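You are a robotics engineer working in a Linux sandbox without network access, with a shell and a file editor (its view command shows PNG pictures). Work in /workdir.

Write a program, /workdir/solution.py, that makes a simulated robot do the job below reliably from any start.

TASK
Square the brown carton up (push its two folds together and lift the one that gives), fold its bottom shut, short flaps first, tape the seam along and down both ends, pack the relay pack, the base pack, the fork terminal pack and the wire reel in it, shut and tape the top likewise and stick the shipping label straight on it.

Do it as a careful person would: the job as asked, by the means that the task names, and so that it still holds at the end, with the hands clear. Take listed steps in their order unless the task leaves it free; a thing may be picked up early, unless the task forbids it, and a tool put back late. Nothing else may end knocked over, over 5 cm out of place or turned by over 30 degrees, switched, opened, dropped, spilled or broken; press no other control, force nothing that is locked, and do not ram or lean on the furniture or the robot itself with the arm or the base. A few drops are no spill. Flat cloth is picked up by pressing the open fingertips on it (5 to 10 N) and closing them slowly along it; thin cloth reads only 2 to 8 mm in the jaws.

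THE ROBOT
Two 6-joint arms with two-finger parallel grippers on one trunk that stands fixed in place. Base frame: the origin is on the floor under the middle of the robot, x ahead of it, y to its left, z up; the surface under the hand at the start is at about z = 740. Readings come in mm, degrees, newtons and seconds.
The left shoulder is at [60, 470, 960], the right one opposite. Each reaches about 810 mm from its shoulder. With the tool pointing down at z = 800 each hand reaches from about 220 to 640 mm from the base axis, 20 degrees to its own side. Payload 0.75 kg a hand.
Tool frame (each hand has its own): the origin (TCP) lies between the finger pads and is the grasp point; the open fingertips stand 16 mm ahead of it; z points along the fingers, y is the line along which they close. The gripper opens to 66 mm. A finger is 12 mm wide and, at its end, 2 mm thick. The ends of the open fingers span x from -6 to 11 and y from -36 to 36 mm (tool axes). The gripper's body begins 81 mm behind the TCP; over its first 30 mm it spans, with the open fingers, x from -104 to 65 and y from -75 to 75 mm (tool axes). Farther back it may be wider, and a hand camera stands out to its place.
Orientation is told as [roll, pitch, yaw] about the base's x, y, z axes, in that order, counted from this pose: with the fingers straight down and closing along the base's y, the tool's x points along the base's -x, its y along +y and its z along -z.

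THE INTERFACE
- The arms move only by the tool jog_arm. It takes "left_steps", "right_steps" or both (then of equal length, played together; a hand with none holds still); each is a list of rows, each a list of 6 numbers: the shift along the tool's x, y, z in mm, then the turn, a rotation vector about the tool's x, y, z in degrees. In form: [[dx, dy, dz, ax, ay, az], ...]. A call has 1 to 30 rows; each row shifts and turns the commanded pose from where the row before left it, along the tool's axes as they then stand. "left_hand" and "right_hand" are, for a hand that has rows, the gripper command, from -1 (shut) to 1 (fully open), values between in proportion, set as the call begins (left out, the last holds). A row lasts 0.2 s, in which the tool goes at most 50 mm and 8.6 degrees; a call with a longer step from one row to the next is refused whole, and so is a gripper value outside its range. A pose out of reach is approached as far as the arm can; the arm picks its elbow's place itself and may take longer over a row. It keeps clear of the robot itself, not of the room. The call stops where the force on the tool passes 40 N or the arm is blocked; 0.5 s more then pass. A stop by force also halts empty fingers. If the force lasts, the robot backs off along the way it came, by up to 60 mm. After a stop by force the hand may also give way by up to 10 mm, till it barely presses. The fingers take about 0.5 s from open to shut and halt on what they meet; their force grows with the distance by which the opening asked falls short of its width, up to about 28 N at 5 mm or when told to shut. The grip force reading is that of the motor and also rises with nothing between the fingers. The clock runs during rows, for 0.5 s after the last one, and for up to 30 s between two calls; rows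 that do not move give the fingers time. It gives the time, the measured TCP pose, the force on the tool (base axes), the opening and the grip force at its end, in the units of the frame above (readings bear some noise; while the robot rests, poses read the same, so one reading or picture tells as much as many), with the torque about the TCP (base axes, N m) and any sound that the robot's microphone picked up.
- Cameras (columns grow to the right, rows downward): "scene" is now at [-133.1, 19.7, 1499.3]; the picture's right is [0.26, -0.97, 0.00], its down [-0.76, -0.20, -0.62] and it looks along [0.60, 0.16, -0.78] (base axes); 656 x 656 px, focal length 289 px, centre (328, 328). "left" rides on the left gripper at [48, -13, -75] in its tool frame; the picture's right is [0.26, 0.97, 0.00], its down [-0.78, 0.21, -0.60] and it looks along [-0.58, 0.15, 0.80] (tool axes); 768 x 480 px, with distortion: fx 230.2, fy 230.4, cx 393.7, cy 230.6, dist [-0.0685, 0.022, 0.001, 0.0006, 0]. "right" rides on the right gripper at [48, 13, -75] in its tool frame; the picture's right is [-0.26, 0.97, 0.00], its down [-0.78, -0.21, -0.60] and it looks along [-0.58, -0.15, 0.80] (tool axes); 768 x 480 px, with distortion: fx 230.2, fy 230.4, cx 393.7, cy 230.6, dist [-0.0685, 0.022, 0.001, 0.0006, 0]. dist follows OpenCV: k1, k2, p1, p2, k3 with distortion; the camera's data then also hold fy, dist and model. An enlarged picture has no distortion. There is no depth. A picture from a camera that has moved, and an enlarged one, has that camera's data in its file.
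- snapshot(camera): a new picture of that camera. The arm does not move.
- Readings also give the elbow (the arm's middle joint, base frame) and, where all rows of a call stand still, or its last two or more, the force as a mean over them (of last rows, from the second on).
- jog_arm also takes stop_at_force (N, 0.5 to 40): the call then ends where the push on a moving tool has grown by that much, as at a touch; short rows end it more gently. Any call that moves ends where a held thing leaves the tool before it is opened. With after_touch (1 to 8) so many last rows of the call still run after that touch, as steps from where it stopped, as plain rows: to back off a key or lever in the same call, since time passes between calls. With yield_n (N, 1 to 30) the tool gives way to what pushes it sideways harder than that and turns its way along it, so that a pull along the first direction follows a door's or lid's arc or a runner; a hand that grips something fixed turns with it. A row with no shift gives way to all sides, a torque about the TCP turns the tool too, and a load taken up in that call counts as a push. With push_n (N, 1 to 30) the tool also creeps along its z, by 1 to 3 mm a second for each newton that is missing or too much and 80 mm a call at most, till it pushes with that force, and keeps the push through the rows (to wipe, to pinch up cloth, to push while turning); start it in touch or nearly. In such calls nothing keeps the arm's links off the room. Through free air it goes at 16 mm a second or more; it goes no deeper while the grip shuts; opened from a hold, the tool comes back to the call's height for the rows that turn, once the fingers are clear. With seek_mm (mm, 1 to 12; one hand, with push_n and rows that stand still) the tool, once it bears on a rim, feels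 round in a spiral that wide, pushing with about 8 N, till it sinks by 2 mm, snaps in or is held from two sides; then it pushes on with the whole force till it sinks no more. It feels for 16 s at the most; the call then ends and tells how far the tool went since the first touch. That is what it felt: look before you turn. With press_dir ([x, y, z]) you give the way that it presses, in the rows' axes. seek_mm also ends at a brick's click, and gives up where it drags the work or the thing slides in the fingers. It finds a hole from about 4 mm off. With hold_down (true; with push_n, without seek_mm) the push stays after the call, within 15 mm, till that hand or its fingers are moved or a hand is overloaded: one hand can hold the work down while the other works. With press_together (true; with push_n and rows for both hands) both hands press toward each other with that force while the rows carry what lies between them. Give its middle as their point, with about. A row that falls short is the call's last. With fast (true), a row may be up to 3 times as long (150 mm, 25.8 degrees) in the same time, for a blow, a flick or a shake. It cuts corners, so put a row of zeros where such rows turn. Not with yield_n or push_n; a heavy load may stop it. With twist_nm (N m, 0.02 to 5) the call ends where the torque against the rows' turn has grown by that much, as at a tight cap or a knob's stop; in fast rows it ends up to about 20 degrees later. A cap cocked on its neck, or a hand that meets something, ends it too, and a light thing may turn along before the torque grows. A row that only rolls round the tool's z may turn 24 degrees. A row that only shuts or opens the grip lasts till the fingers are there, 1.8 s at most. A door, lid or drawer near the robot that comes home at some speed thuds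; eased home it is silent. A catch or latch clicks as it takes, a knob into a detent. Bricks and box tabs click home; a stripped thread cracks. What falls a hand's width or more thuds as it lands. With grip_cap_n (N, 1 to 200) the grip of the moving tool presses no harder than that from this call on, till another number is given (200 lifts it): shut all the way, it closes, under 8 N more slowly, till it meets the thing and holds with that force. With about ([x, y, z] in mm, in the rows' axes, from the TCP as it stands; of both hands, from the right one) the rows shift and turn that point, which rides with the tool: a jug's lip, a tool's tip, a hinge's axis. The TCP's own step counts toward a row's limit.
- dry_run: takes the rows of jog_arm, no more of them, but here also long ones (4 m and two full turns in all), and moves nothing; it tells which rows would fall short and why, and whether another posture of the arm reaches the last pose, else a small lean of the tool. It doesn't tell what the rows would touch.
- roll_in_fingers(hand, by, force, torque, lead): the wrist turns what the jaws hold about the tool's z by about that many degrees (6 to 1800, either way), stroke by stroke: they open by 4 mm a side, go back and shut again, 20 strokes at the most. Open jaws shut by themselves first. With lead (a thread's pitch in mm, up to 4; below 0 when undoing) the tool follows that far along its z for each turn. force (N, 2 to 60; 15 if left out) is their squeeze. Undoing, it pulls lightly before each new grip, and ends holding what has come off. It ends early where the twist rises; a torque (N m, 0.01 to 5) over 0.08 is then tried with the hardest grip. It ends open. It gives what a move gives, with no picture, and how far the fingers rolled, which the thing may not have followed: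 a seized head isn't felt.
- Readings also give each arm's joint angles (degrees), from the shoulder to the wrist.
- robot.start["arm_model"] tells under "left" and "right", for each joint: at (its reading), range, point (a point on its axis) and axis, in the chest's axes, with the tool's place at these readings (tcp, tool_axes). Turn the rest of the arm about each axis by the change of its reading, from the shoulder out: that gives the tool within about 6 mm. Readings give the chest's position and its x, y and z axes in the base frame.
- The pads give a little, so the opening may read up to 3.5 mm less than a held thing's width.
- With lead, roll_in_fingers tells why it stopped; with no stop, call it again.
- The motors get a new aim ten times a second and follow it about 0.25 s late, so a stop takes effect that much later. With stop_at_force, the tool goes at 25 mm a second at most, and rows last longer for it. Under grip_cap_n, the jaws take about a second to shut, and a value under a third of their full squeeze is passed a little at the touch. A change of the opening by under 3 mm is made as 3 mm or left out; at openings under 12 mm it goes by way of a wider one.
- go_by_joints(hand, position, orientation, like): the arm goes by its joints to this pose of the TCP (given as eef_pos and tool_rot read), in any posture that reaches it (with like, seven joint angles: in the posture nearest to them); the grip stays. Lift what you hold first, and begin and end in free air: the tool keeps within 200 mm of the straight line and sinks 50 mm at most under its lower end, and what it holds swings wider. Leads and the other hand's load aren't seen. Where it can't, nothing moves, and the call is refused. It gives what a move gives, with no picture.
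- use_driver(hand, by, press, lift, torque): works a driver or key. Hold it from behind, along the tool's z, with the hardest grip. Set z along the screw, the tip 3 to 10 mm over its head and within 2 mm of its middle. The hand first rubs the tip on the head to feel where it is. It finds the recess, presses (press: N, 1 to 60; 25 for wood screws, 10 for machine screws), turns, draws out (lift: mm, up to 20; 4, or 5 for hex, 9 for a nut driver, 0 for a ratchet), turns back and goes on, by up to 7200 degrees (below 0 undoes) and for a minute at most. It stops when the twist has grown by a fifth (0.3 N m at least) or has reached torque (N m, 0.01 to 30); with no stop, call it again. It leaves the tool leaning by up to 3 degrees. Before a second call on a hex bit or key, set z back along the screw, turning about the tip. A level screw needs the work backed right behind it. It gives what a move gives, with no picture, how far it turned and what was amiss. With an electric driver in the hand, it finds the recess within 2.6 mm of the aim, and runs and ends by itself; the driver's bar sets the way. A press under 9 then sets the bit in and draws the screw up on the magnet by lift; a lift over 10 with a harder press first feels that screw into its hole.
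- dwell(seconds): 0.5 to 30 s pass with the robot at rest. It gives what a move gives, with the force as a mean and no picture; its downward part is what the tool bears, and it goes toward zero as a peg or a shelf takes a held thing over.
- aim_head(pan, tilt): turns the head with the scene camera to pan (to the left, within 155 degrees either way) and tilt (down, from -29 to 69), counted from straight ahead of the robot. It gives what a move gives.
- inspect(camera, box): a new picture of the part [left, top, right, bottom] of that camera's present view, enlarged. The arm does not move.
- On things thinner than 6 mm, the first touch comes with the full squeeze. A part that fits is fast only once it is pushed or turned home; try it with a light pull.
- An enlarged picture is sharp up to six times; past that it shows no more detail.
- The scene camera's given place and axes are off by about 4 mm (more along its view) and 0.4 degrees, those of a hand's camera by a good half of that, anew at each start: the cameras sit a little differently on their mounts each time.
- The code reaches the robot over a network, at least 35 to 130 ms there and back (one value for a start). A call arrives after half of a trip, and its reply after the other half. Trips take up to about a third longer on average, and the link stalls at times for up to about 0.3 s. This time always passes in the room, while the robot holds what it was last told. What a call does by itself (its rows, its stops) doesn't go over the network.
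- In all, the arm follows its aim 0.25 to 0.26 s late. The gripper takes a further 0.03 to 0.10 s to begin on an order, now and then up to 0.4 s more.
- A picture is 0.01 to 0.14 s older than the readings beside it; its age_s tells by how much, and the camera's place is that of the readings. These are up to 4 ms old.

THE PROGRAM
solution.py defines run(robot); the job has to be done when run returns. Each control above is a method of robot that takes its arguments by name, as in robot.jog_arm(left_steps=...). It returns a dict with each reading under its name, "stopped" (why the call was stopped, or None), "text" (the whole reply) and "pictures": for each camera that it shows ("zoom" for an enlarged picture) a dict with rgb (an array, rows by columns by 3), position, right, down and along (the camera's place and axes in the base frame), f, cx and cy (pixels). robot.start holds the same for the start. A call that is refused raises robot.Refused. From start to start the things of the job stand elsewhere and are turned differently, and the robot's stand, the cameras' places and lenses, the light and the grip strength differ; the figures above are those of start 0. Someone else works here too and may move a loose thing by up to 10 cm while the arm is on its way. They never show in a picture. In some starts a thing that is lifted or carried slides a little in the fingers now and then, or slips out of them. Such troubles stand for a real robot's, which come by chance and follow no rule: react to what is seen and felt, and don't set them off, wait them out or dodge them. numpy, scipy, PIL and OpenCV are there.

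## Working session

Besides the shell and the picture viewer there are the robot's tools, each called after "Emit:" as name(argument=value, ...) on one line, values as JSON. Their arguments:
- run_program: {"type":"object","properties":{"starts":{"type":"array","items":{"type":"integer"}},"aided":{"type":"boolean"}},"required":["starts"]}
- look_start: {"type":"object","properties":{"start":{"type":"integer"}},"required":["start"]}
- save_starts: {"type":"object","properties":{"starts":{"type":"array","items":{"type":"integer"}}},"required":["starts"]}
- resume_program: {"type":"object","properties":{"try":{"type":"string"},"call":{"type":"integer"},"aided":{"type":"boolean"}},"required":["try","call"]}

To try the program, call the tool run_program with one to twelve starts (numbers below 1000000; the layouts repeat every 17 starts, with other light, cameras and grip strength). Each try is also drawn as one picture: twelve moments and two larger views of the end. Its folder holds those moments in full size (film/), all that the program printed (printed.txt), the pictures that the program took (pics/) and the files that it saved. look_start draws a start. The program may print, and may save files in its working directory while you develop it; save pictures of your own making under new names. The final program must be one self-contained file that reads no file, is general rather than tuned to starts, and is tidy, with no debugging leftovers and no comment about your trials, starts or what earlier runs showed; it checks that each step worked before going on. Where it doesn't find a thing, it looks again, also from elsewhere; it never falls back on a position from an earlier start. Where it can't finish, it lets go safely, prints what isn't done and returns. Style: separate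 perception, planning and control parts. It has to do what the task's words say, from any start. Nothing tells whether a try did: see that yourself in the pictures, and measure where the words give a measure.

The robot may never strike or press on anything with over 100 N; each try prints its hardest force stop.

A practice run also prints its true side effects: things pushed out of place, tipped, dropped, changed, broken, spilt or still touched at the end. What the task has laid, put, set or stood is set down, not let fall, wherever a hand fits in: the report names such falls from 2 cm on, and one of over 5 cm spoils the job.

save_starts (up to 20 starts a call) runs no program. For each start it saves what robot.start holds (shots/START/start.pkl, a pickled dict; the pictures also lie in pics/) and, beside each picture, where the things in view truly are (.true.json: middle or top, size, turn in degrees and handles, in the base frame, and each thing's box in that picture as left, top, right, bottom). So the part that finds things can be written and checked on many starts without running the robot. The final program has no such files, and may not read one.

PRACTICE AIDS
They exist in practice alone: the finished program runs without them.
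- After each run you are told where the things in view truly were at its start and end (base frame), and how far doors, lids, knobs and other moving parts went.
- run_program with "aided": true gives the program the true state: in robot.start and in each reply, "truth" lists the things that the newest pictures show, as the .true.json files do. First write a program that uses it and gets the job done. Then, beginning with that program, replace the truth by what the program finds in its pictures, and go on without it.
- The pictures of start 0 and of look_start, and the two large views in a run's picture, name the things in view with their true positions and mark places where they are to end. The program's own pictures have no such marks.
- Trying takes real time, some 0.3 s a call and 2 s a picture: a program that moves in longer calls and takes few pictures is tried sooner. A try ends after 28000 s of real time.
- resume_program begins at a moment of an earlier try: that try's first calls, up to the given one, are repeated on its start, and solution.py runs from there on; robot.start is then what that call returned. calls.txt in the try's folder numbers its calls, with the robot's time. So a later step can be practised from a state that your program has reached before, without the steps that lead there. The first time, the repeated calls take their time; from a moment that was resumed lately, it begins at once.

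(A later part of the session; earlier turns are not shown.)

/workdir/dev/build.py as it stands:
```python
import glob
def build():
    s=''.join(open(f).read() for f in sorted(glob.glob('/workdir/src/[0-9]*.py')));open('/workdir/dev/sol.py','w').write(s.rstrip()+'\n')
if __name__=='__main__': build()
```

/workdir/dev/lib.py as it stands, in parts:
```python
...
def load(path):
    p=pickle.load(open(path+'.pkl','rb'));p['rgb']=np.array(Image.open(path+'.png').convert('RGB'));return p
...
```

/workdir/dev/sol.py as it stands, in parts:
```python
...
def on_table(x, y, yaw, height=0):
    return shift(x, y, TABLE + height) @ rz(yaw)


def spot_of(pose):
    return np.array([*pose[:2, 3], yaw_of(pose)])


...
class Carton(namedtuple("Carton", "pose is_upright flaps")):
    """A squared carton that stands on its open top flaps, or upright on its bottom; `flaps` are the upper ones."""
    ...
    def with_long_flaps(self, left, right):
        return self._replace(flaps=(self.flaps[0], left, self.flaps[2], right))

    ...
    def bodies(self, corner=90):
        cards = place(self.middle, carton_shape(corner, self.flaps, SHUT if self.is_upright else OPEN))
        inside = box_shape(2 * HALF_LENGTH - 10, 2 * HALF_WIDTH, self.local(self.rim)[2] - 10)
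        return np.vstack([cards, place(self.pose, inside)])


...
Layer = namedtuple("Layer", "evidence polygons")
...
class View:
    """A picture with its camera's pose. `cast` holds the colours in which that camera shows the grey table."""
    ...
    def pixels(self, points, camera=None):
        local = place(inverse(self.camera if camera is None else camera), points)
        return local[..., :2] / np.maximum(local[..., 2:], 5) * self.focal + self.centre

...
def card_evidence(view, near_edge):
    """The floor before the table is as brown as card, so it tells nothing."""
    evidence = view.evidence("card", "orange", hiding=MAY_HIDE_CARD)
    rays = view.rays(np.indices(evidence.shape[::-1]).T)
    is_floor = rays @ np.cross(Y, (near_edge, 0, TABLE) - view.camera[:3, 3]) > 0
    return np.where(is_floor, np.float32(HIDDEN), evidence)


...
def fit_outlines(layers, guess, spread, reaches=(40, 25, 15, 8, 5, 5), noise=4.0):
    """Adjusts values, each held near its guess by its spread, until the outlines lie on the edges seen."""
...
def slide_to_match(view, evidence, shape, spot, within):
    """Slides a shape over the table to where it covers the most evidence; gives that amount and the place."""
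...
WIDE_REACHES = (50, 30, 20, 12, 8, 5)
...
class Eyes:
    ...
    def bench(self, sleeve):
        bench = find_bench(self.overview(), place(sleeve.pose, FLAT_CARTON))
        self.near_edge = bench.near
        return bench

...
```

View /workdir/runs/119_start229/v/0496.png

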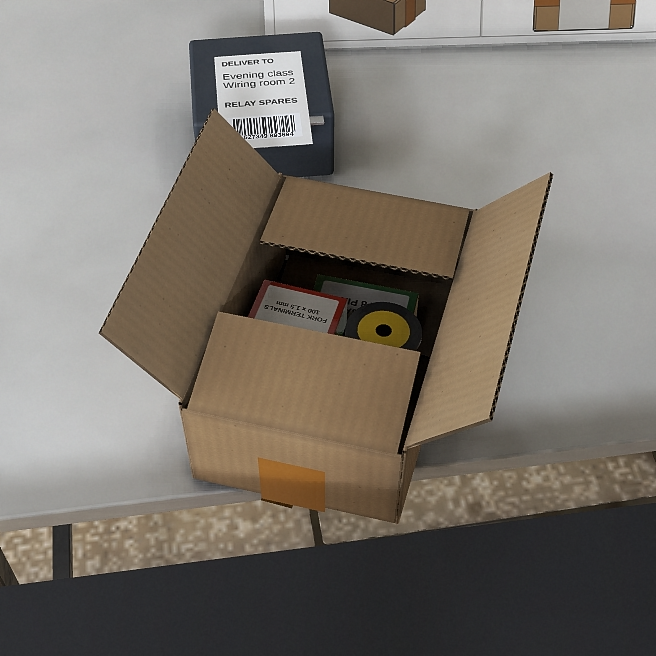

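```bash
cd /workdir; for f in runs/1{09,18,19}_*/log.txt; do python3 - $f <<'E'
import sys,re
L=[l for l in open(sys.argv[1]) if 'fold_short_flaps' in l and ('jog_' in l or 'dwel' in l)]
G=[];cur=[]
for l in L:
    cur.append(l)
    if re.search(r'l\[.* 2\d\d\] o60.* [lr][bt]=\d\d',l) and len(cur)>3: G.append(cur);cur=[]
for g in G:
    e='t' if re.search('lt=\d\d',g[-1]) else 'b'
    A=lambda l:tuple(int(re.search(rf' {s}{e}=(\d+)',l)[1]) for s in 'lr')
    try:
        if min(A(g[-1]))<84:
            print(sys.argv[1].split('/')[1])
            for l in g[-6:-1]: print('   ',re.sub(r' (kw|lw|kb|fb|ft|kt)=\S+| jog_ fold_short_flaps','',l.strip())[:150])
    except Exception as x: pass
E
done
```

```text
109_start138
    457 t1029:2135  l[211 -21 155] o60 r[ 530 -106  157] o60 C[ 338 -131  792] y160 t90 lb=90 rb=90
    458 t1034:2136  l[265 -46  76] o60 r[477 -84  73] o60 C[ 338 -134  792] y160 t90 lb=90 lt=129 rb=90 rt=130
    459 t1038:2137  l[273 -44  77] o30 r[471 -78  73] o28 C[ 336 -131  792] y159 t90 lb=90 lt=139 rb=90 rt=134
    460 t1057 dwel fold_short_flaps:2138  C[ 336 -131  792] y159 t90 lb=90 lt=139 rb=90 rt=134
    461 t1059:2141  l[271 -44  76] o60 r[472 -81  73] o60 C[ 336 -131  792] y159 t90 lb=90 lt=128 rb=90 rt=125
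118_start205
    243 t525:2165  l[221 -43 149] o60 F[0 1 2] r[437 -68 148] o60 F[-6 -5  1] C[ 308 -133  866] y-16 t90 lb=128 rb=124
    244 t528:2166  l[228 -42 150] o22 F[1 0 1] r[436 -64 149] o20 F[4 5 1] C[ 311 -131  867] y-16 t90 lb=144 rb=142 stopped in row 2 (right hand): the hel
    245 t531:2166  l[227 -43 153] o21 F[ 3 -3  0] r[436 -66 149] o21 F[ 0  1 -4] C[ 312 -133  867] y-17 t90 lb=142 rb=141
    246 t549 dwel fold_short_flaps:2167  C[ 311 -132  868] y-16 t90 lb=136 rb=141
    247 t551:2170  l[224 -44 155] o60 F[-1  3  0] r[438 -66 152] o61 F[2 3 0] C[ 310 -132  866] y-16 t90 lb=118 rb=120
118_start214
    226 t470:2166  l[262 -33 149] o21 F[ 2 -6  2] r[469 -74 149] o21 F[5 5 0] C[ 343 -124  867] y-22 t90 lb=144 rb=149 stopped in row 5 (right hand): the 
    227 t472:2166  l[264 -34 152] o22 F[ 3 -4  1] r[470 -74 149] o21 F[5 4 2] C[ 345 -125  867] y-22 t90 lb=141 rb=148 stopped in row 2 (left hand): the h
    228 t473:2166  l[263 -34 152] o21 F[  6 -11   0] r[470 -75 149] o21 F[-4 -2 -4] C[ 344 -125  868] y-22 t90 lb=142 rb=148
    229 t491 dwel fold_short_flaps:2167  C[ 345 -123  869] y-22 t90 lb=142 rb=148
    230 t493:2170  l[262 -32 153] o60 F[0 1 0] r[472 -74 154] o60 F[ 2  3 -1] C[ 349 -124  866] y-22 t90 lb=125 rb=120
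118_start217
    255 t547:2165  l[260 -34 149] o61 F[ 1 -3  4] r[472 -78 148] o60 F[6 5 3] C[ 342 -125  866] y-21 t90 lb=129 rb=126
    256 t550:2166  l[260 -34 148] o22 F[0 1 1] r[468 -76 146] o22 F[-2 -1  1] C[ 338 -124  866] y-21 t90 lb=152 rb=145 stopped in row 2 (left hand): the h
    257 t553:2166  l[263 -34 152] o21 F[ 0  1 -2] r[469 -75 148] o22 F[ 0  1 -3] C[ 342 -124  867] y-21 t90 lb=144 rb=145
    258 t572 dwel fold_short_flaps:2167  C[ 342 -123  869] y-21 t90 lb=139 rb=144
    259 t573:2170  l[262 -34 155] o60 F[ 0  0 -1] r[471 -74 152] o60 F[4 4 0] C[ 343 -123  866] y-21 t90 lb=120 rb=121
118_start219
    432 t982:2165  l[221 -34  74] o60 F[-1  2  1] r[434 -72  73] o60 F[2 2 1] C[ 300 -128  792] y160 t90 lb=90 lt=132 rb=90 rt=128
    433 t986:2166  l[226 -32  75] o21 F[0 0 0] r[428 -67  72] o27 F[3 2 1] C[ 302 -129  792] y160 t90 lb=90 lt=139 rb=90 rt=147 stopped in row 3 (left han
    434 t988:2166  l[227 -33  77] o21 F[ 5 -8 -1] r[428 -68  72] o27 F[ 1  3 -4] C[ 302 -129  792] y160 t90 lb=90 lt=139 rb=90 rt=144
    435 t1007 dwel fold_short_flaps:2167  C[ 302 -129  793] y160 t90 lb=90 lt=139 rb=90 rt=142
    436 t1009:2170  l[225 -33  78] o60 F[ 3 -4  0] r[431 -68  75] o60 F[ 0  2 -2] C[ 302 -129  792] y161 t90 lb=90 lt=124 rb=90 rt=123
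119_start229
    485 t1104:2171  l[259 -55  76] o60 F[ 0 -1  2] r[ 467 -110   74] o60 F[1 2 3] C[ 329 -158  792] y155 t90 lb=90 lt=126 rb=90 rt=124
    486 t1109:2172  l[264 -54  76] o21 F[1 0 0] r[ 463 -108   73] o24 F[-3 -2 -1] C[ 332 -161  792] y155 t90 lb=90 lt=139 rb=90 rt=142 stopped in row 3 (l
    487 t1111:2172  l[264 -54  78] o21 F[ 2 -3  0] r[ 464 -108   73] o24 F[-5 -2 -4] C[ 331 -161  792] y155 t90 lb=90 lt=139 rb=90 rt=139
    488 t1130 dwel fold_short_flaps:2173  C[ 332 -161  792] y156 t90 lb=90 lt=139 rb=90 rt=135
    489 t1131:2176  l[263 -56  81] o60 F[ 6 -9 -1] r[ 467 -109   76] o60 F[ 0  0 -1] C[ 332 -161  792] y156 t90 lb=90 lt=121 rb=90 rt=116
119_start230
    248 t552:2170  l[ 247 -113  226] o60 F[  5 -17   2] r[ 570 -169  234] o60 F[-16 -10  -4] C[ 383 -210  866] y-15 t90
    249 t558:2171  l[ 298 -133  154] o60 F[ 1 -5  3] r[ 516 -152  147] o60 F[-2 -1  1] C[ 388 -216  866] y-14 t90 lb=119 rb=131
    250 t563:2172  l[ 305 -130  154] o22 F[ 3 -3  4] r[ 515 -151  146] o22 F[-6 -3  0] C[ 388 -215  866] y-16 t90 lb=137 rb=150
    251 t582 dwel fold_short_flaps:2173  C[ 388 -215  866] y-16 t90 lb=137 rb=150
    252 t584:2176  l[ 304 -130  154] o60 F[-2  5  0] r[ 516 -150  146] o60 F[3 3 2] C[ 388 -215  866] y-16 t90 lb=115 rb=132
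119_start236
    239 t498:2171  l[222 -45 150] o60 F[ 1 -1  2] r[437 -67 146] o60 F[5 3 4] C[ 306 -130  866] y-15 t90 lb=128 rb=130
    240 t502:2172  l[225 -42 150] o21 F[-2  4 -2] r[433 -64 146] o21 F[5 5 3] C[ 304 -129  866] y-17 t90 lb=144 rb=149 stopped in row 2 (right hand): the 
    241 t504:2172  l[227 -42 150] o21 F[ 0  3 -3] r[434 -65 148] o22 F[-2  0  0] C[ 306 -129  867] y-17 t90 lb=144 rb=146
    242 t522 dwel fold_short_flaps:2173  C[ 308 -130  871] y-17 t90 lb=144 rb=146
    243 t524:2176  l[226 -45 154] o60 F[ 1 -3  0] r[438 -65 152] o60 F[ 2  3 -1] C[ 310 -131  866] y-16 t90 lb=121 rb=121<stdin>:8: SyntaxWarning: invalid escape sequence '\d'
<stdin>:8: SyntaxWarning: invalid escape sequence '\d'
<stdin>:8: SyntaxWarning: invalid escape sequence '\d'
<stdin>:8: SyntaxWarning: invalid escape sequence '\d'
<stdin>:8: SyntaxWarning: invalid escape sequence '\d'
<stdin>:8: SyntaxWarning: invalid escape sequence '\d'
<stdin>:8: SyntaxWarning: invalid escape sequence '\d'
<stdin>:8: SyntaxWarning: invalid escape sequence '\d'
<stdin>:8: SyntaxWarning: invalid escape sequence '\d'
<stdin>:8: SyntaxWarning: invalid escape sequence '\d'
<stdin>:8: SyntaxWarning: invalid escape sequence '\d'
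<stdin>:8: SyntaxWarning: invalid escape sequence '\d'
<stdin>:8: SyntaxWarning: invalid escape sequence '\d'
<stdin>:8: SyntaxWarning: invalid escape sequence '\d'
<stdin>:8: SyntaxWarning: invalid escape sequence '\d'
<stdin>:8: SyntaxWarning: invalid escape sequence '\d'
<stdin>:8: SyntaxWarning: invalid escape sequence '\d'
<stdin>:8: SyntaxWarning: invalid escape sequence '\d'
<stdin>:8: SyntaxWarning: invalid escape sequence '\d'
<stdin>:8: SyntaxWarning: invalid escape sequence '\d'
<stdin>:8: SyntaxWarning: invalid escape sequence '\d'
<stdin>:8: SyntaxWarning: invalid escape sequence '\d'
<stdin>:8: SyntaxWarning: invalid escape sequence '\d'
<stdin>:8: SyntaxWarning: invalid escape sequence '\d'
<stdin>:8: SyntaxWarning: invalid escape sequence '\d'
<stdin>:8: SyntaxWarning: invalid escape sequence '\d'
<stdin>:8: SyntaxWarning: invalid escape sequence '\d'
<stdin>:8: SyntaxWarning: invalid escape sequence '\d'
<stdin>:8: SyntaxWarning: invalid escape sequence '\d'
<stdin>:8: SyntaxWarning: invalid escape sequence '\d'
<stdin>:8: SyntaxWarning: invalid escape sequence '\d'
<stdin>:8: SyntaxWarning: invalid escape sequence '\d'
<stdin>:8: SyntaxWarning: invalid escape sequence '\d'
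<stdin>:8: SyntaxWarning: invalid escape sequence '\d'
<stdin>:8: SyntaxWarning: invalid escape sequence '\d'
```

```bash
cd /workdir; cat dev/d.py | head -30; cat > dev/cf.py <<'E'
"""carton fits at sealing: agreement of all long-flap hypotheses against the truth"""
from d import *
import re,glob,sys
from multiprocessing import Pool
jobs=[]
for f in sorted(glob.glob('/workdir/runs/11[89]_*/log.txt')):
    L=open(f).read().split('\n');step=0
    for i,l in enumerate(L):
        if l.startswith('== '): step=int(l.split()[-1])
        if l.startswith('   fit carton') and step in (7,8,17,18,19):
            v=[float(x) for x in re.search(r'\[(.*)\]',l)[1].split()]
            if min(v[5],v[7])>30 or max(v[5],v[7])>70: jobs.append((f.split('/')[-2],int(L[i-1].split()[0]),step,v,L[i-1].split()[3]))
def one(j):
    run,n,step,v,where=j;P=pickle.load(open(f'/workdir/runs/{run}/v/{n:04d}.pkl','rb'))
    view=View(dict(P[0],rgb=np.array(Image.open(f'/workdir/runs/{run}/v/{n:04d}.png'))),P[1],P[2])
    e='top' if step>10 else 'bottom';T=[P[3][f'brown carton {s} {e} flap']['now'] for s in ('back','front')]
    ck=sorted(glob.glob(f'/workdir/runs/{run}/ck_*.pkl'))[-1];near=pickle.load(open(ck,'rb'))[0].bench.near
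    rough=Carton(on_table(*v[:3]),step>10,tuple(v[4:]));ev=card_evidence(view,near)
    fitted=lambda x:Carton(on_table(*x[:3]),rough.is_upright,tuple(x[4:]))
    layer=Layer(ev,lambda x:view.pixels(fitted(x).bodies(x[3])));o=[]
    for a in ((90,90),(54,54),(54,90),(90,54),(54,0),(90,0),(0,54)):
        g=rough.with_long_flaps(*a);_,spot=slide_to_match(view,ev,g._replace(pose=np.eye(4)).bodies(),spot_of(g.pose),30)
        F=fit_outlines([layer],(*spot,90,*g.flaps),(20,20,15,3,*(2 if x>70 else 15 for x in g.flaps)),WIDE_REACHES);o.append((F.values[5],F.values[7],F.seen,F.agreement))
    return run,n,step,where,T,v,o
if __name__=='__main__':
    print(len(jobs));pickle.dump(Pool(2).map(one,jobs),open('/tmp/cf.pkl','wb'))
E
cd dev; time timeout 560 python3 cf.py
```

```text
import sys,pickle,glob;sys.path.insert(0,'/workdir/dev')
import build;build.build()
from sol import *
import sol
from PIL import Image,ImageDraw
np.set_printoptions(precision=2,suppress=True,linewidth=170)
def loadD(pat='06[02]*'): return {f.split('/')[-2]:pickle.load(open(f,'rb')) for f in sorted(glob.glob(f'/workdir/runs/{pat}/D.pkl'))}
def mont(ims,cols,w,out='/workdir/v/a.png'):
    ims=[Image.fromarray(np.clip(i,0,255).astype(np.uint8)).convert('RGB') for i in ims];ims=[i.resize((w,int(i.height*w/i.width)),Image.LANCZOS) for i in ims]
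    rows=[ims[i:i+cols] for i in range(0,len(ims),cols)];H=[max(i.height for i in r) for r in rows]
    W=Image.new('RGB',(cols*w,sum(H)))
    for k,i in enumerate(ims): W.paste(i,((k%cols)*w,sum(H[:k//cols])))
    W.save(out)
import os,json
if os.path.exists('/workdir/v/a.png'): os.remove('/workdir/v/a.png')
def shot_truth(s):
    T={}
    for f in glob.glob(f'/workdir/shots/{s}/pics/*.true.json'):
        tr=json.load(open(f));T.update({t['name']:t for t in (tr if isinstance(tr,list) else tr['things'])})
    return T
def true_flat(T):
    t=T['brown carton inside'];return on_table(*t['top'][:2],t['yaw']+90)@shift(44.5)
def overlay(view,polys,col=(0,255,0),im=None):
    im=np.ascontiguousarray(view.rgb).copy() if im is None else im
    o=trace(polys,im.shape[:2],4)
    for p in outline_points(o,polys): cv2.circle(im,(int(p[0]*16),int(p[1]*16)),10,col,-1,cv2.LINE_AA,4)
    return im
def ev_im(e): return np.repeat(((e+1)*127)[...,None],3,2)
def fixcast(D,name=None):
    c=D['wide'].table_colour()
213
real	1m24.011s
user	2m41.928s
sys	0m2.220s
```

```bash
cd /workdir; cat solution.py; wc -l src/*
```

```text
import sys;sys.path.insert(0,'/workdir/dev')
import h
def run(robot): h.go(robot,setbacks=8)
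   229 src/10_geometry.py
   121 src/20_models.py
   227 src/30_perception.py
   210 src/35_finding.py
   142 src/40_planning.py
   151 src/42_room.py
   214 src/44_carton.py
    72 src/46_tape.py
    73 src/47_packing.py
    86 src/48_places.py
   311 src/50_control.py
    75 src/55_eyes.py
   496 src/60_job.py
    12 src/90_run.py
  2419 total
```

```bash
cd /workdir; cat src/60_job*.py
```

```text
# ----------------------------------------------------------------------------------------------
# The job
# ----------------------------------------------------------------------------------------------

class Job:
    """Each step looks, returns True if its work is seen to be done, and otherwise makes one attempt at it."""

    def __init__(self, link):
        self.robot = Robot(link)
        self.eyes = Eyes(self.robot)
        self.bench = self.label = self.gun = self.gun_home = self.hold = self.sleeve = self.carton = None
        self.items = {}
        self.attempt = 0
        self.is_far_end_taped = False

    def steps(self):
        return [("looking over the table", self.look_over_table, 3),
                ("making room for the carton", self.make_room, 16),
                ("drawing the carton to the middle", self.draw_carton_in, 7),
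                ("squaring the carton up", self.square_up, 6),
                ("standing the carton up", self.stand_carton_up, 4),
                *self.sealing_steps("bottom"),
                ("turning the carton over", self.turn_over, 4),
                ("spreading the top flaps", self.spread_flaps, 5),
                *((f"packing the {name}", functools.partial(self.pack, name), 8) for name in PACKING),
                *self.sealing_steps("top"),
                ("sticking the label on", self.stick_label, 4),
                ("pressing the label down", self.press_label, 3)]

    def sealing_steps(self, end):
        return [(f"placing the carton to shut its {end}", self.place_for_sealing, 5),
                (f"folding the short {end} flaps", self.fold_short_flaps, 5),
                (f"folding the long {end} flaps", self.fold_long_flaps, 4),
                (f"taping the {end}", self.tape, 8)]

    def persist(self, step, attempts):
        reason = Setback("it did not come out right")
        for attempt in range(attempts):
            self.attempt = attempt
            try:
                if step():
                    return
            except Setback as setback:
                reason = setback
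                self.back_off()
        raise reason

    def back_off(self):
        self.robot.let_go(TABLE + 280)

    def is_placed(self, pose, goal):
        return is_near(pose, goal, 10 + 3 * self.attempt, 4 + 2 * self.attempt)

    @property
    def fixed(self):
        return fixtures(self.bench, self.label, self.gun)

    @property
    def obstacles(self):
        return self.fixed + list(self.items.values())

    def look_over_table(self):
        robot, eyes = self.robot, self.eyes
        robot.lift(SIDE, TABLE + 260)
        robot.park()
        robot.start_cameras()
        sleeve = eyes.sleeve()
        self.calibrate_on(sleeve.pose, eyes.bench(sleeve))
        self.sleeve, self.gun, self.label = eyes.sleeve(), eyes.lying_gun(), eyes.fed_label()
        self.bench, self.gun_home = eyes.bench(self.sleeve), self.gun
        self.items = {name: eyes.item(name, self.gun) for name in ITEMS}
        return True

    def calibrate_on(self, flat, bench):
        robot = self.robot
        region = place(flat, block((-190, 190), (-330, 180), (0,)))
        scene, sightings = robot.look("scene", region), []
        for hand, arm in robot.arms.items():
            for joints in viewing_postures(hand, robot.mounts[hand], region.mean(0), 7):
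                robot.swing(hand, route_between(hand, arm.goal, joints, TABLE + 160))
                robot.wait(0.5)
                sightings.append((hand, arm.joints, robot.look(hand, region)))
            robot.park(hand)
        fit, mounts, offsets = calibrate(scene, spot_of(flat), sightings, robot.mounts, bench.near)
        require(fit, "flat carton", 0.4, 0.88 - 0.05 * self.attempt)
        robot.adopt_calibration(mounts, offsets, sightings)

    def find_item(self, name):
        """Looks for an item and tells whether it is where it was thought to be."""
        before = self.items[name].pose
        self.items[name] = self.eyes.item(name, self.gun, self.carton, before)
        return is_same_place(ITEMS[name], self.items[name].pose, before, 3)

    def take_item(self, name, hand, grasp, onward, above, waiting=TABLE + 85):
        robot = self.robot
        way = way_in(grasp)
        robot.approach({hand: way + onward}, above)
        robot.move({hand: [raised(way[0], waiting)]}, FAST, {hand: 66})
        robot.settle(hand)
        if not self.eyes.is_item_at(name, self.carton, self.items[name].pose, hand):
            raise Setback(f"the {name} was moved")
        robot.move({hand: way}, SLOW)
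        robot.take(hand, name, self.items[name].size[1], squeeze=9)

    def make_room(self):
        robot = self.robot
        flat = Thing(self.sleeve.pose @ shift(y=-75), (254, 372, 12))
        for name in sorted(self.items, key=lambda name: -self.items[name].pose[1, 3]):
            others = [thing for other, thing in self.items.items() if other != name]
            if not plan_setting_aside(self.items[name], self.bench, others, self.fixed + [flat]):
                continue
            self.find_item(name)
            plan = plan_setting_aside(self.items[name], self.bench, others, self.fixed + [flat])
            if plan:
                hand, grasp, path = plan
                robot.park(other_hand(hand))
                self.take_item(name, hand, grasp, path, TABLE + 120)
                robot.move({hand: path[:-2]})
                robot.move({hand: path[-2:]}, SLOW)
                robot.grip({hand: 66})
                robot.move({hand: [path[-1] @ shift(z=-35), raised(path[-1] @ shift(z=-45), TABLE + 130)]})
                self.items[name] = Thing(on_table(*path[-1][:2, 3], 0), self.items[name].size)
                self.find_item(name)
                return False
        robot.park()
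        return all([self.find_item(name) for name in self.items])

    def draw_carton_in(self):
        robot = self.robot
        self.sleeve = self.eyes.sleeve(self.sleeve)
        goal = squaring_place(self.bench, self.obstacles)
        if is_near(self.sleeve.pose, goal, 8 + 2 * self.attempt, 2 + self.attempt):
            return True
        way = dragging_way(self.sleeve.pose, dragging_goal(self.sleeve.pose, goal, self.obstacles), self.obstacles)
        paths = dragging_paths(way)
        robot.approach(paths, TABLE + 120)
        robot.move(part_of(paths, 0, 1), grip=dict.fromkeys(paths, 66))
        errors = {hand: robot.feel_down(hand, path[1].pose[2, 3]) for hand, path in paths.items()}
        robot.move(part_of(corrected(paths, errors), 1), SLOW)
        robot.lift(paths, TABLE + 150)
        self.sleeve = self.sleeve._replace(pose=way[-1])
        return False

    def square_up(self):
        self.sleeve = self.eyes.sleeve(self.sleeve)
        if self.sleeve.rise > 74:
            return True
        if self.attempt:
            self.persist(self.draw_carton_in, 7)
        self.lift_fold(self.sleeve)
        self.sleeve = self.eyes.sleeve(self.sleeve._replace(rise=35))
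        if self.sleeve.rise < 20:
            raise Setback("the fold did not stay up")
        self.bend_past_square(self.sleeve)
        return False

    def lift_fold(self, sleeve):
        """Fingertips that bear hard on the table would stick there, so its height is felt first."""
        robot = self.robot
        closing, ajar = closing_in_paths(sleeve), Sleeve(sleeve.pose, max(AJAR, sleeve.rise))
        lifting, flat = lifting_paths(*ajar), closing_in_paths(Sleeve(sleeve.pose, FLAT_RISE))
        robot.approach({hand: flat[hand][:1] + closing[hand] + lifting[hand] for hand in SIDE}, TABLE + 190)
        robot.move(part_of(flat, 0, 1), grip=dict.fromkeys(SIDE, 50))
        robot.settle(*SIDE)
        errors = {hand: robot.feel_down(hand, path[-1].pose[2, 3]) for hand, path in flat.items()}
        closing, lifting = corrected(closing, errors), corrected(lifting, errors)
        robot.move(part_of(closing, 0, 1), SLOW)
        robot.settle(*SIDE)
        robot.move(closing, CREEP)
        for push in (17, 23, 29):
            robot.move(corrected(by_hand([pushing_folds(*ajar, push)]), errors), CREEP)
            if has_given(self.eyes.close_up(ajar.pose, sleeve_shape(ajar.rise), 50), ajar):
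                break
        else:
            robot.move({hand: path[:1:-1] for hand, path in closing.items()}, CREEP)
            raise Setback("neither fold gives")
        robot.move(lifting, 6)
        robot.wait(12)
        robot.move({"left": [Press(lifting["left"][-1].pose, -3 * Z)],
                    "right": [shift(*sleeve.pose[:3, 1] * -130) @ robot.arms["right"].aim]}, 10)

    def bend_past_square(self, sleeve):
        """Card springs back, so the walls are held well past upright until their creases have set."""
        robot, left = self.robot, self.robot.arms["left"]
        rising = [astride_fold(*sleeve) @ shift(z=-45), astride_fold(*sleeve), *raising_path(*sleeve, 96)]
        robot.lift(["right"], TABLE + 170)
        robot.approach({"right": rising + raising_path(sleeve.pose, 96, WALL_OVERBEND)}, TABLE + 170)
        robot.move({"right": rising[:1]}, grip={"right": 26})
        for _ in range(3):
            robot.move({"right": rising}, SLOW)
            sleeve = self.eyes.sleeve(sleeve._replace(rise=90))
            rising = raising_path(*sleeve, 99)[-1:]
            if sleeve.rise > 87:
                break
        robot.move({"left": [shift(0, out, up) @ left.aim for out, up in ((20, 15), (25, 70), (140, 190))]})
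        robot.move({"right": raising_path(sleeve.pose, 99, WALL_OVERBEND)}, 10)
        robot.wait(CREASE_SECONDS)
        robot.move({"right": [*(astride_fold(sleeve.pose, rise, 149) for rise in steps(WALL_OVERBEND, 80, 10)),
                              astride_fold(sleeve.pose, 60, 240)]}, 10)
        self.sleeve = sleeve._replace(rise=85)

    def see_carton(self):
        self.carton = self.eyes.carton(self.carton)
        return self.carton

    def carry_between_hands(self, paths, goal):
        robot = self.robot
        coming, carrying, going = paths
        robot.approach({hand: coming[hand] + carrying[hand] for hand in SIDE}, TABLE + 200)
        robot.move(coming, grip=dict.fromkeys(SIDE, 66))
        robot.settle(*SIDE)
        robot.move(carrying, 12)
        self.carton = goal
        robot.move(going, 12)

    def carry_by_flaps(self, goal, hold_seconds=0.5):
        robot = self.robot
        paths = carrying_paths(self.carton, goal)
        above = self.carton.rim[2, 3] + 100
        robot.lift(SIDE, above)
        robot.approach(paths, above)
        robot.move(part_of(paths, 0, 1), grip=dict.fromkeys(SIDE, 55))
        robot.move(part_of(paths, 1, 2), 12)
        robot.grip(dict.fromkeys(SIDE, 0), 15)
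        if not all(1 < arm.opening < 9 for arm in robot.arms.values()):
            raise Setback("a long flap is not between the fingers")
        robot.move(part_of(paths, 2, -1), 10)
        self.carton = self.carton._replace(pose=goal.pose)
        robot.wait(hold_seconds)
        robot.grip(dict.fromkeys(SIDE, 55))
        robot.move(part_of(paths, -1))
        robot.lift(SIDE, above)
        robot.park()

    def stand_carton_up(self):
        with contextlib.suppress(Setback):
            if self.carton and np.abs(self.see_carton().flaps).max() < 30:
                return True
        self.persist(self.square_up, 4)
        goal = Carton(standing_place(self.bench, self.obstacles), False, OPEN)
        self.carry_between_hands(standing_up_paths(self.sleeve, goal), goal)
        return False

    def place_for_sealing(self):
        carton = self.see_carton()
        goal = carton._replace(pose=sealing_place(carton, self.bench, self.obstacles, self.label))
        if self.is_placed(carton.pose, goal.pose):
            return True
        self.carry_by_flaps(goal)
        return False

    def fold_short_flaps(self):
        robot, carton = self.robot, self.see_carton()
        if min(carton.short_flaps) > 84 - 4 * self.attempt:
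            return True
        paths = short_flap_paths(carton.rim)
        above = carton.rim[2, 3] + 100
        robot.approach(paths, above)
        robot.move(part_of(paths, 0, 2), grip=dict.fromkeys(SIDE, 60))
        robot.move(part_of(paths, 2), SLOW)
        robot.grip(dict.fromkeys(SIDE, 21), 12)
        robot.wait(CREASE_SECONDS)
        near, far = (CREASE_SHARE * short_flap_bend(carton.rim, arm.pose, arm.opening) for arm in robot.arms.values())
        self.carton = carton.with_short_flaps(far, near)
        robot.grip(dict.fromkeys(SIDE, 60))
        robot.lift(SIDE, above)
        robot.park()
        return False

    def fold_long_flaps(self):
        """The flaps would spring up again, so the left hand stays on them."""
        robot, carton = self.robot, self.see_carton()
        above = carton.rim[2, 3] + 85
        if min(carton.long_flaps) < 70:
            paths = long_flap_paths(carton)
            robot.approach({**paths, "left": paths["left"] + holding_path(carton.rim)}, above)
            robot.move(part_of(paths, 0, 2), grip=dict.fromkeys(SIDE, 66))
            robot.move(part_of(paths, 2), SLOW)
            self.carton = carton.with_long_flaps(CREASED, CREASED)
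            robot.wait(CREASE_SECONDS)
            robot.move({"left": holding_path(carton.rim)[:1], "right": [Press(paths["right"][-1].pose, -8 * Z)]}, 12)
            carton = self.eyes.carton(carton._replace(flaps=(90, CREASED, 90, 90)))
        else:
            robot.approach({"left": holding_path(carton.rim)}, above)
        holding = holding_path(carton.rim)
        robot.move({"left": holding[:2]}, grip={"left": 50})
        robot.settle("left")
        robot.move({"left": holding[2:]}, SLOW)
        robot.lift(["right"], above)
        robot.park("right")
        carton = self.eyes.carton(carton._replace(flaps=SHUT))
        if min(carton.long_flaps) < 70:
            raise Setback("the long flaps are not held down")
        self.carton = carton
        return True

    def tape(self):
        robot, aside = self.robot, (0, 0, 5, -5, 9, -9)[self.attempt % 6]
        if not robot.arms["left"].force.any():
            carton = self.see_carton()
            if self.is_far_end_taped and not tape_gaps(self.eyes.view_of(carton), carton):
                self.gun, self.is_far_end_taped = self.eyes.lying_gun(self.gun), False
                return True
            self.persist(self.fold_long_flaps, 3)
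        self.take_gun()
        for _ in range(2):
            self.show_gun(place(gun_beside(self.carton), ROLLER))
            self.adopt_hold(self.seen_hold())
            if is_near(self.hold, GUN_HANGING, 10, 6):
                break
        self.run_tape(aside)
        robot.put_back("right")
        robot.lift(["right"], TABLE + 150)
        robot.park("right")
        return False

    def take_gun(self):
        robot, arm = self.robot, self.robot.arms["right"]
        self.gun = gun = self.eyes.lying_gun(self.gun)
        grasp = gun @ GUN_TAKEN
        robot.swing("right", route_between("right", arm.goal, postures("right", shift(z=110) @ grasp)[0], TABLE + 120))
        robot.move({"right": [shift(z=60) @ grasp]}, grip={"right": 55})
        robot.settle("right")
        self.gun = self.eyes.lying_gun(gun)
        if not is_near(gun, self.gun, 8, 6):
            raise Setback("the tape gun was moved")
        error = shift(z=robot.feel_down("right", TABLE + 1))
        robot.move({"right": [error @ grasp]}, SLOW)
        robot.settle("right")
        robot.take("right", "tape gun", GUN_WIDTH, 14, 5)
        self.adopt_hold(GUN_HANGING)
        robot.move({"right": [shift(z=110) @ grasp]}, SLOW)
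        robot.grip({"right": 0})
        if abs(arm.opening - GUN_WIDTH) > 5:
            raise Setback("the tape gun has turned in the fingers")
        robot.move({"right": [shift(z=190) @ grasp]})
        self.gun = self.gun_home
        arm.taken_at = nearest_posture("right", error @ self.gun @ shift(-GUN_CREEP) @ GUN_TAKEN, arm.taken_at)

    def adopt_hold(self, hold):
        arm = self.robot.arms["right"]
        self.hold = hold
        arm.load, arm.contact = (GUN_WEIGHT, place(inverse(hold), 20 * X)), place(inverse(hold), ROLLER)

    def seen_hold(self):
        """The gun turns in the fingers under its weight and when it is pressed."""
        arm = self.robot.arms["right"]
        rough = arm.pose @ inverse(self.hold)
        return inverse(fit_held_gun(self.eyes.close_up(rough, GUN_WITH_TAPE, 45), rough)) @ arm.pose

    def show_gun(self, roller):
        self.robot.sweep("right", postures("right", showing_gun(roller, self.robot.mounts["scene"]) @ self.hold)[0])

    def roller_drift(self):
        """How far the roller has sunk, and swung to the left, from its place in the hold, as seen over the far end."""
        self.show_gun(over_far_end(self.carton.rim))
        with contextlib.suppress(Setback):
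            sunk, _, right = place(self.hold @ inverse(self.seen_hold()), ROLLER) - ROLLER
            return sunk - ROLLER_OVERSEEN, -right
        return 0, 0

    def run_tape(self, aside):
        """A gun that has slid in the fingers lays no tape, so it is then taken back to be gripped anew."""
        robot, rim = self.robot, self.carton.rim
        beside = shift(z=rim[2, 3] + 70 - TABLE - 200) @ gun_beside(self.carton) @ self.hold
        robot.move({"right": [beside]})
        is_laid = length(self.roller_drift()) < 14 + 4 * self.attempt and self.lay_strip(aside)
        robot.sweep("right", postures("right", beside)[0])
        if not is_laid:
            raise Setback("no tape was laid on the seam")

    def lay_strip(self, aside):
        """Tape is heard to rip off the roll as it is laid, and to snap where the strip ends."""
        robot, rim = self.robot, self.carton.rim
        far_end = tape_strokes(rim, self.hold, aside)["far end"]
        robot.sweep("right", postures("right", far_end.coming[0])[0])
        heard = self.roll(far_end).split("snap")[-1]
        sunk, stray = self.roller_drift()
        self.adopt_hold(shift(-sunk) @ self.hold)
        strokes = tape_strokes(rim, self.hold, aside, stray)
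        robot.sweep("right", postures("right", strokes["first stretch"].coming[0])[1])
        heard_on_top = self.roll(strokes["first stretch"])
        if "rip" not in heard_on_top:
            robot.move({"right": strokes["first stretch"].coming})
            self.show_gun(over_far_end(rim))
            return False
        self.is_far_end_taped |= "rip" in heard and "snap" not in heard_on_top
        robot.move({"left": steadying_path(rim)}, 12)
        self.roll(strokes["second stretch"])
        self.roll(strokes["near end"])
        robot.lift(["left"], rim[2, 3] + 70)
        robot.park("left")
        robot.move({"right": [rolling_gun(rim, x, 70, 58) @ self.hold for x in (-HALF_LENGTH - 20, 40)]})
        return True

    def roll(self, stroke):
        """The right hand follows as the gun gives in its fingers, and the left one takes up the push on a wall."""
        robot, (left, right) = self.robot, self.robot.arms.values()
        if stroke.coming:
            robot.move({"right": stroke.coming}, 12)
            robot.settle("right", tolerance=3)
        (start, push), (end, _) = stroke.rolling
        resting, bracing = (Press(left.aim, left.force - share * push * (1, 1, 0)) for share in (0, 1))
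        heard = robot.move({"right": [Press(start, push)], "left": [bracing]}, 6)
        given = shift(*stroke.give * np.clip((right.free_aim() - right.aim)[:3, 3] @ push / length(push), -15, 15))
        heard += robot.move({"right": [Press(given @ start, push), Press(given @ end, push)]}, 6)
        if stroke.going:
            heard += robot.move({"right": stroke.going, "left": [resting]}, 6)
        return heard

    def turn_over(self):
        if not self.carton.is_upright:
            goal = Carton(packing_place(self.bench, self.fixed, self.items), True, OPEN)
            self.carry_between_hands(turning_over_paths(self.see_carton(), goal), goal)
            self.robot.lift(SIDE, TABLE + 210)
        return bool(self.see_carton())

    def spread_flaps(self):
        carton = self.see_carton()
        goal = carton._replace(pose=packing_place(self.bench, self.fixed, self.items))
        if self.is_placed(carton.pose, goal.pose):
            goal = carton
            if max(carton.long_flaps) < -30:
                return True
        self.carry_by_flaps(goal.with_long_flaps(FLAP_SPREAD, FLAP_SPREAD), CREASE_SECONDS)
        self.carton = goal.with_long_flaps(FLAP_SPREAD * CREASE_SHARE, FLAP_SPREAD * CREASE_SHARE)
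        return False

    def is_packed(self, name):
        carton, berth = self.see_carton(), PACKING[name]
        try:
            self.find_item(name)
        except Setback:
            if share_in_carton(self.eyes.view_of(carton), ITEMS[name], carton) > berth.least_share:
                return True
            raise
        pose, slack = self.items[name].pose, berth.slack + self.attempt ** 3 / 8
        return carton.holds(pose) and abs(carton.local(pose)[0] - berth.position[0]) < slack

    def pack(self, name):
        if self.is_packed(name):
            del self.items[name]
            return True
        robot, carton, thing = self.robot, self.carton, self.items[name]
        grasp, path = plan_packing(name, thing, carton, [other for other in self.obstacles if other is not thing])
        above = TABLE + OVER_FLAPS
        self.take_item(name, "left", grasp, path, above, above if carton.holds(thing.pose) else TABLE + 85)
        robot.move({"left": path[:-3]})
        robot.settle("left", tolerance=2)
        robot.move({"left": path[-3:]}, SLOW)
        if not is_near(robot.arms["left"].pose, path[-1].pose, 26, 15):
            raise Setback(f"the {name} does not go down into the carton")
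        robot.grip({"left": min(66, thing.size[1] + 8)})
        self.items[name] = Thing(carton.pose @ shift(*PACKING[name].position) @ rz(90), thing.size)
        over = lowering_path(name, thing, carton)[0]
        robot.move({"left": [path[-1].pose @ shift(z=-45)]}, SLOW)
        robot.move({"left": [over, shift(y=200) @ over]}, FAST)
        robot.park()
        return False

    def stick_label(self):
        robot = self.robot
        self.label = self.eyes.fed_label(self.label)
        peeling, laying = peeling_path(self.label), laying_path(self.see_carton())
        robot.approach({"left": peeling + laying}, TABLE + 150)
        robot.move({"left": peeling[:2]}, grip={"left": 40})
        robot.settle("left")
        robot.move({"left": peeling[2:3]}, 6)
        robot.take("left", "label", 0, 10)
        robot.move({"left": peeling[3:]}, 6)
        robot.move({"left": laying[:2]})
        if self.eyes.is_label_fed(self.label):
            robot.grip({"left": 40})
            raise Setback("the label has stayed on its feeder")
        robot.settle("left")
        robot.move({"left": laying[2:-2]}, CREEP)
        robot.grip({"left": 8})
        robot.move({"left": laying[-2:]}, 6)
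        robot.lift(["left"], TABLE + 180)
        robot.park()
        return True

    def press_label(self):
        robot, carton = self.robot, self.see_carton()
        path = dabbing_path(fit_stuck_label(self.eyes.view_of(carton), carton))
        robot.approach({"left": path}, TABLE + 170)
        robot.move({"left": path[:1]}, grip={"left": 56})
        robot.move({"left": path}, 6)
        robot.lift(["left"], TABLE + 180)
        robot.park()
        carton = self.see_carton()
        if not is_near(fit_stuck_label(self.eyes.view_of(carton), carton), carton.rim @ LABEL_PLACE, 45, 8):
            raise Setback("the label does not lie straight")
        return True
```

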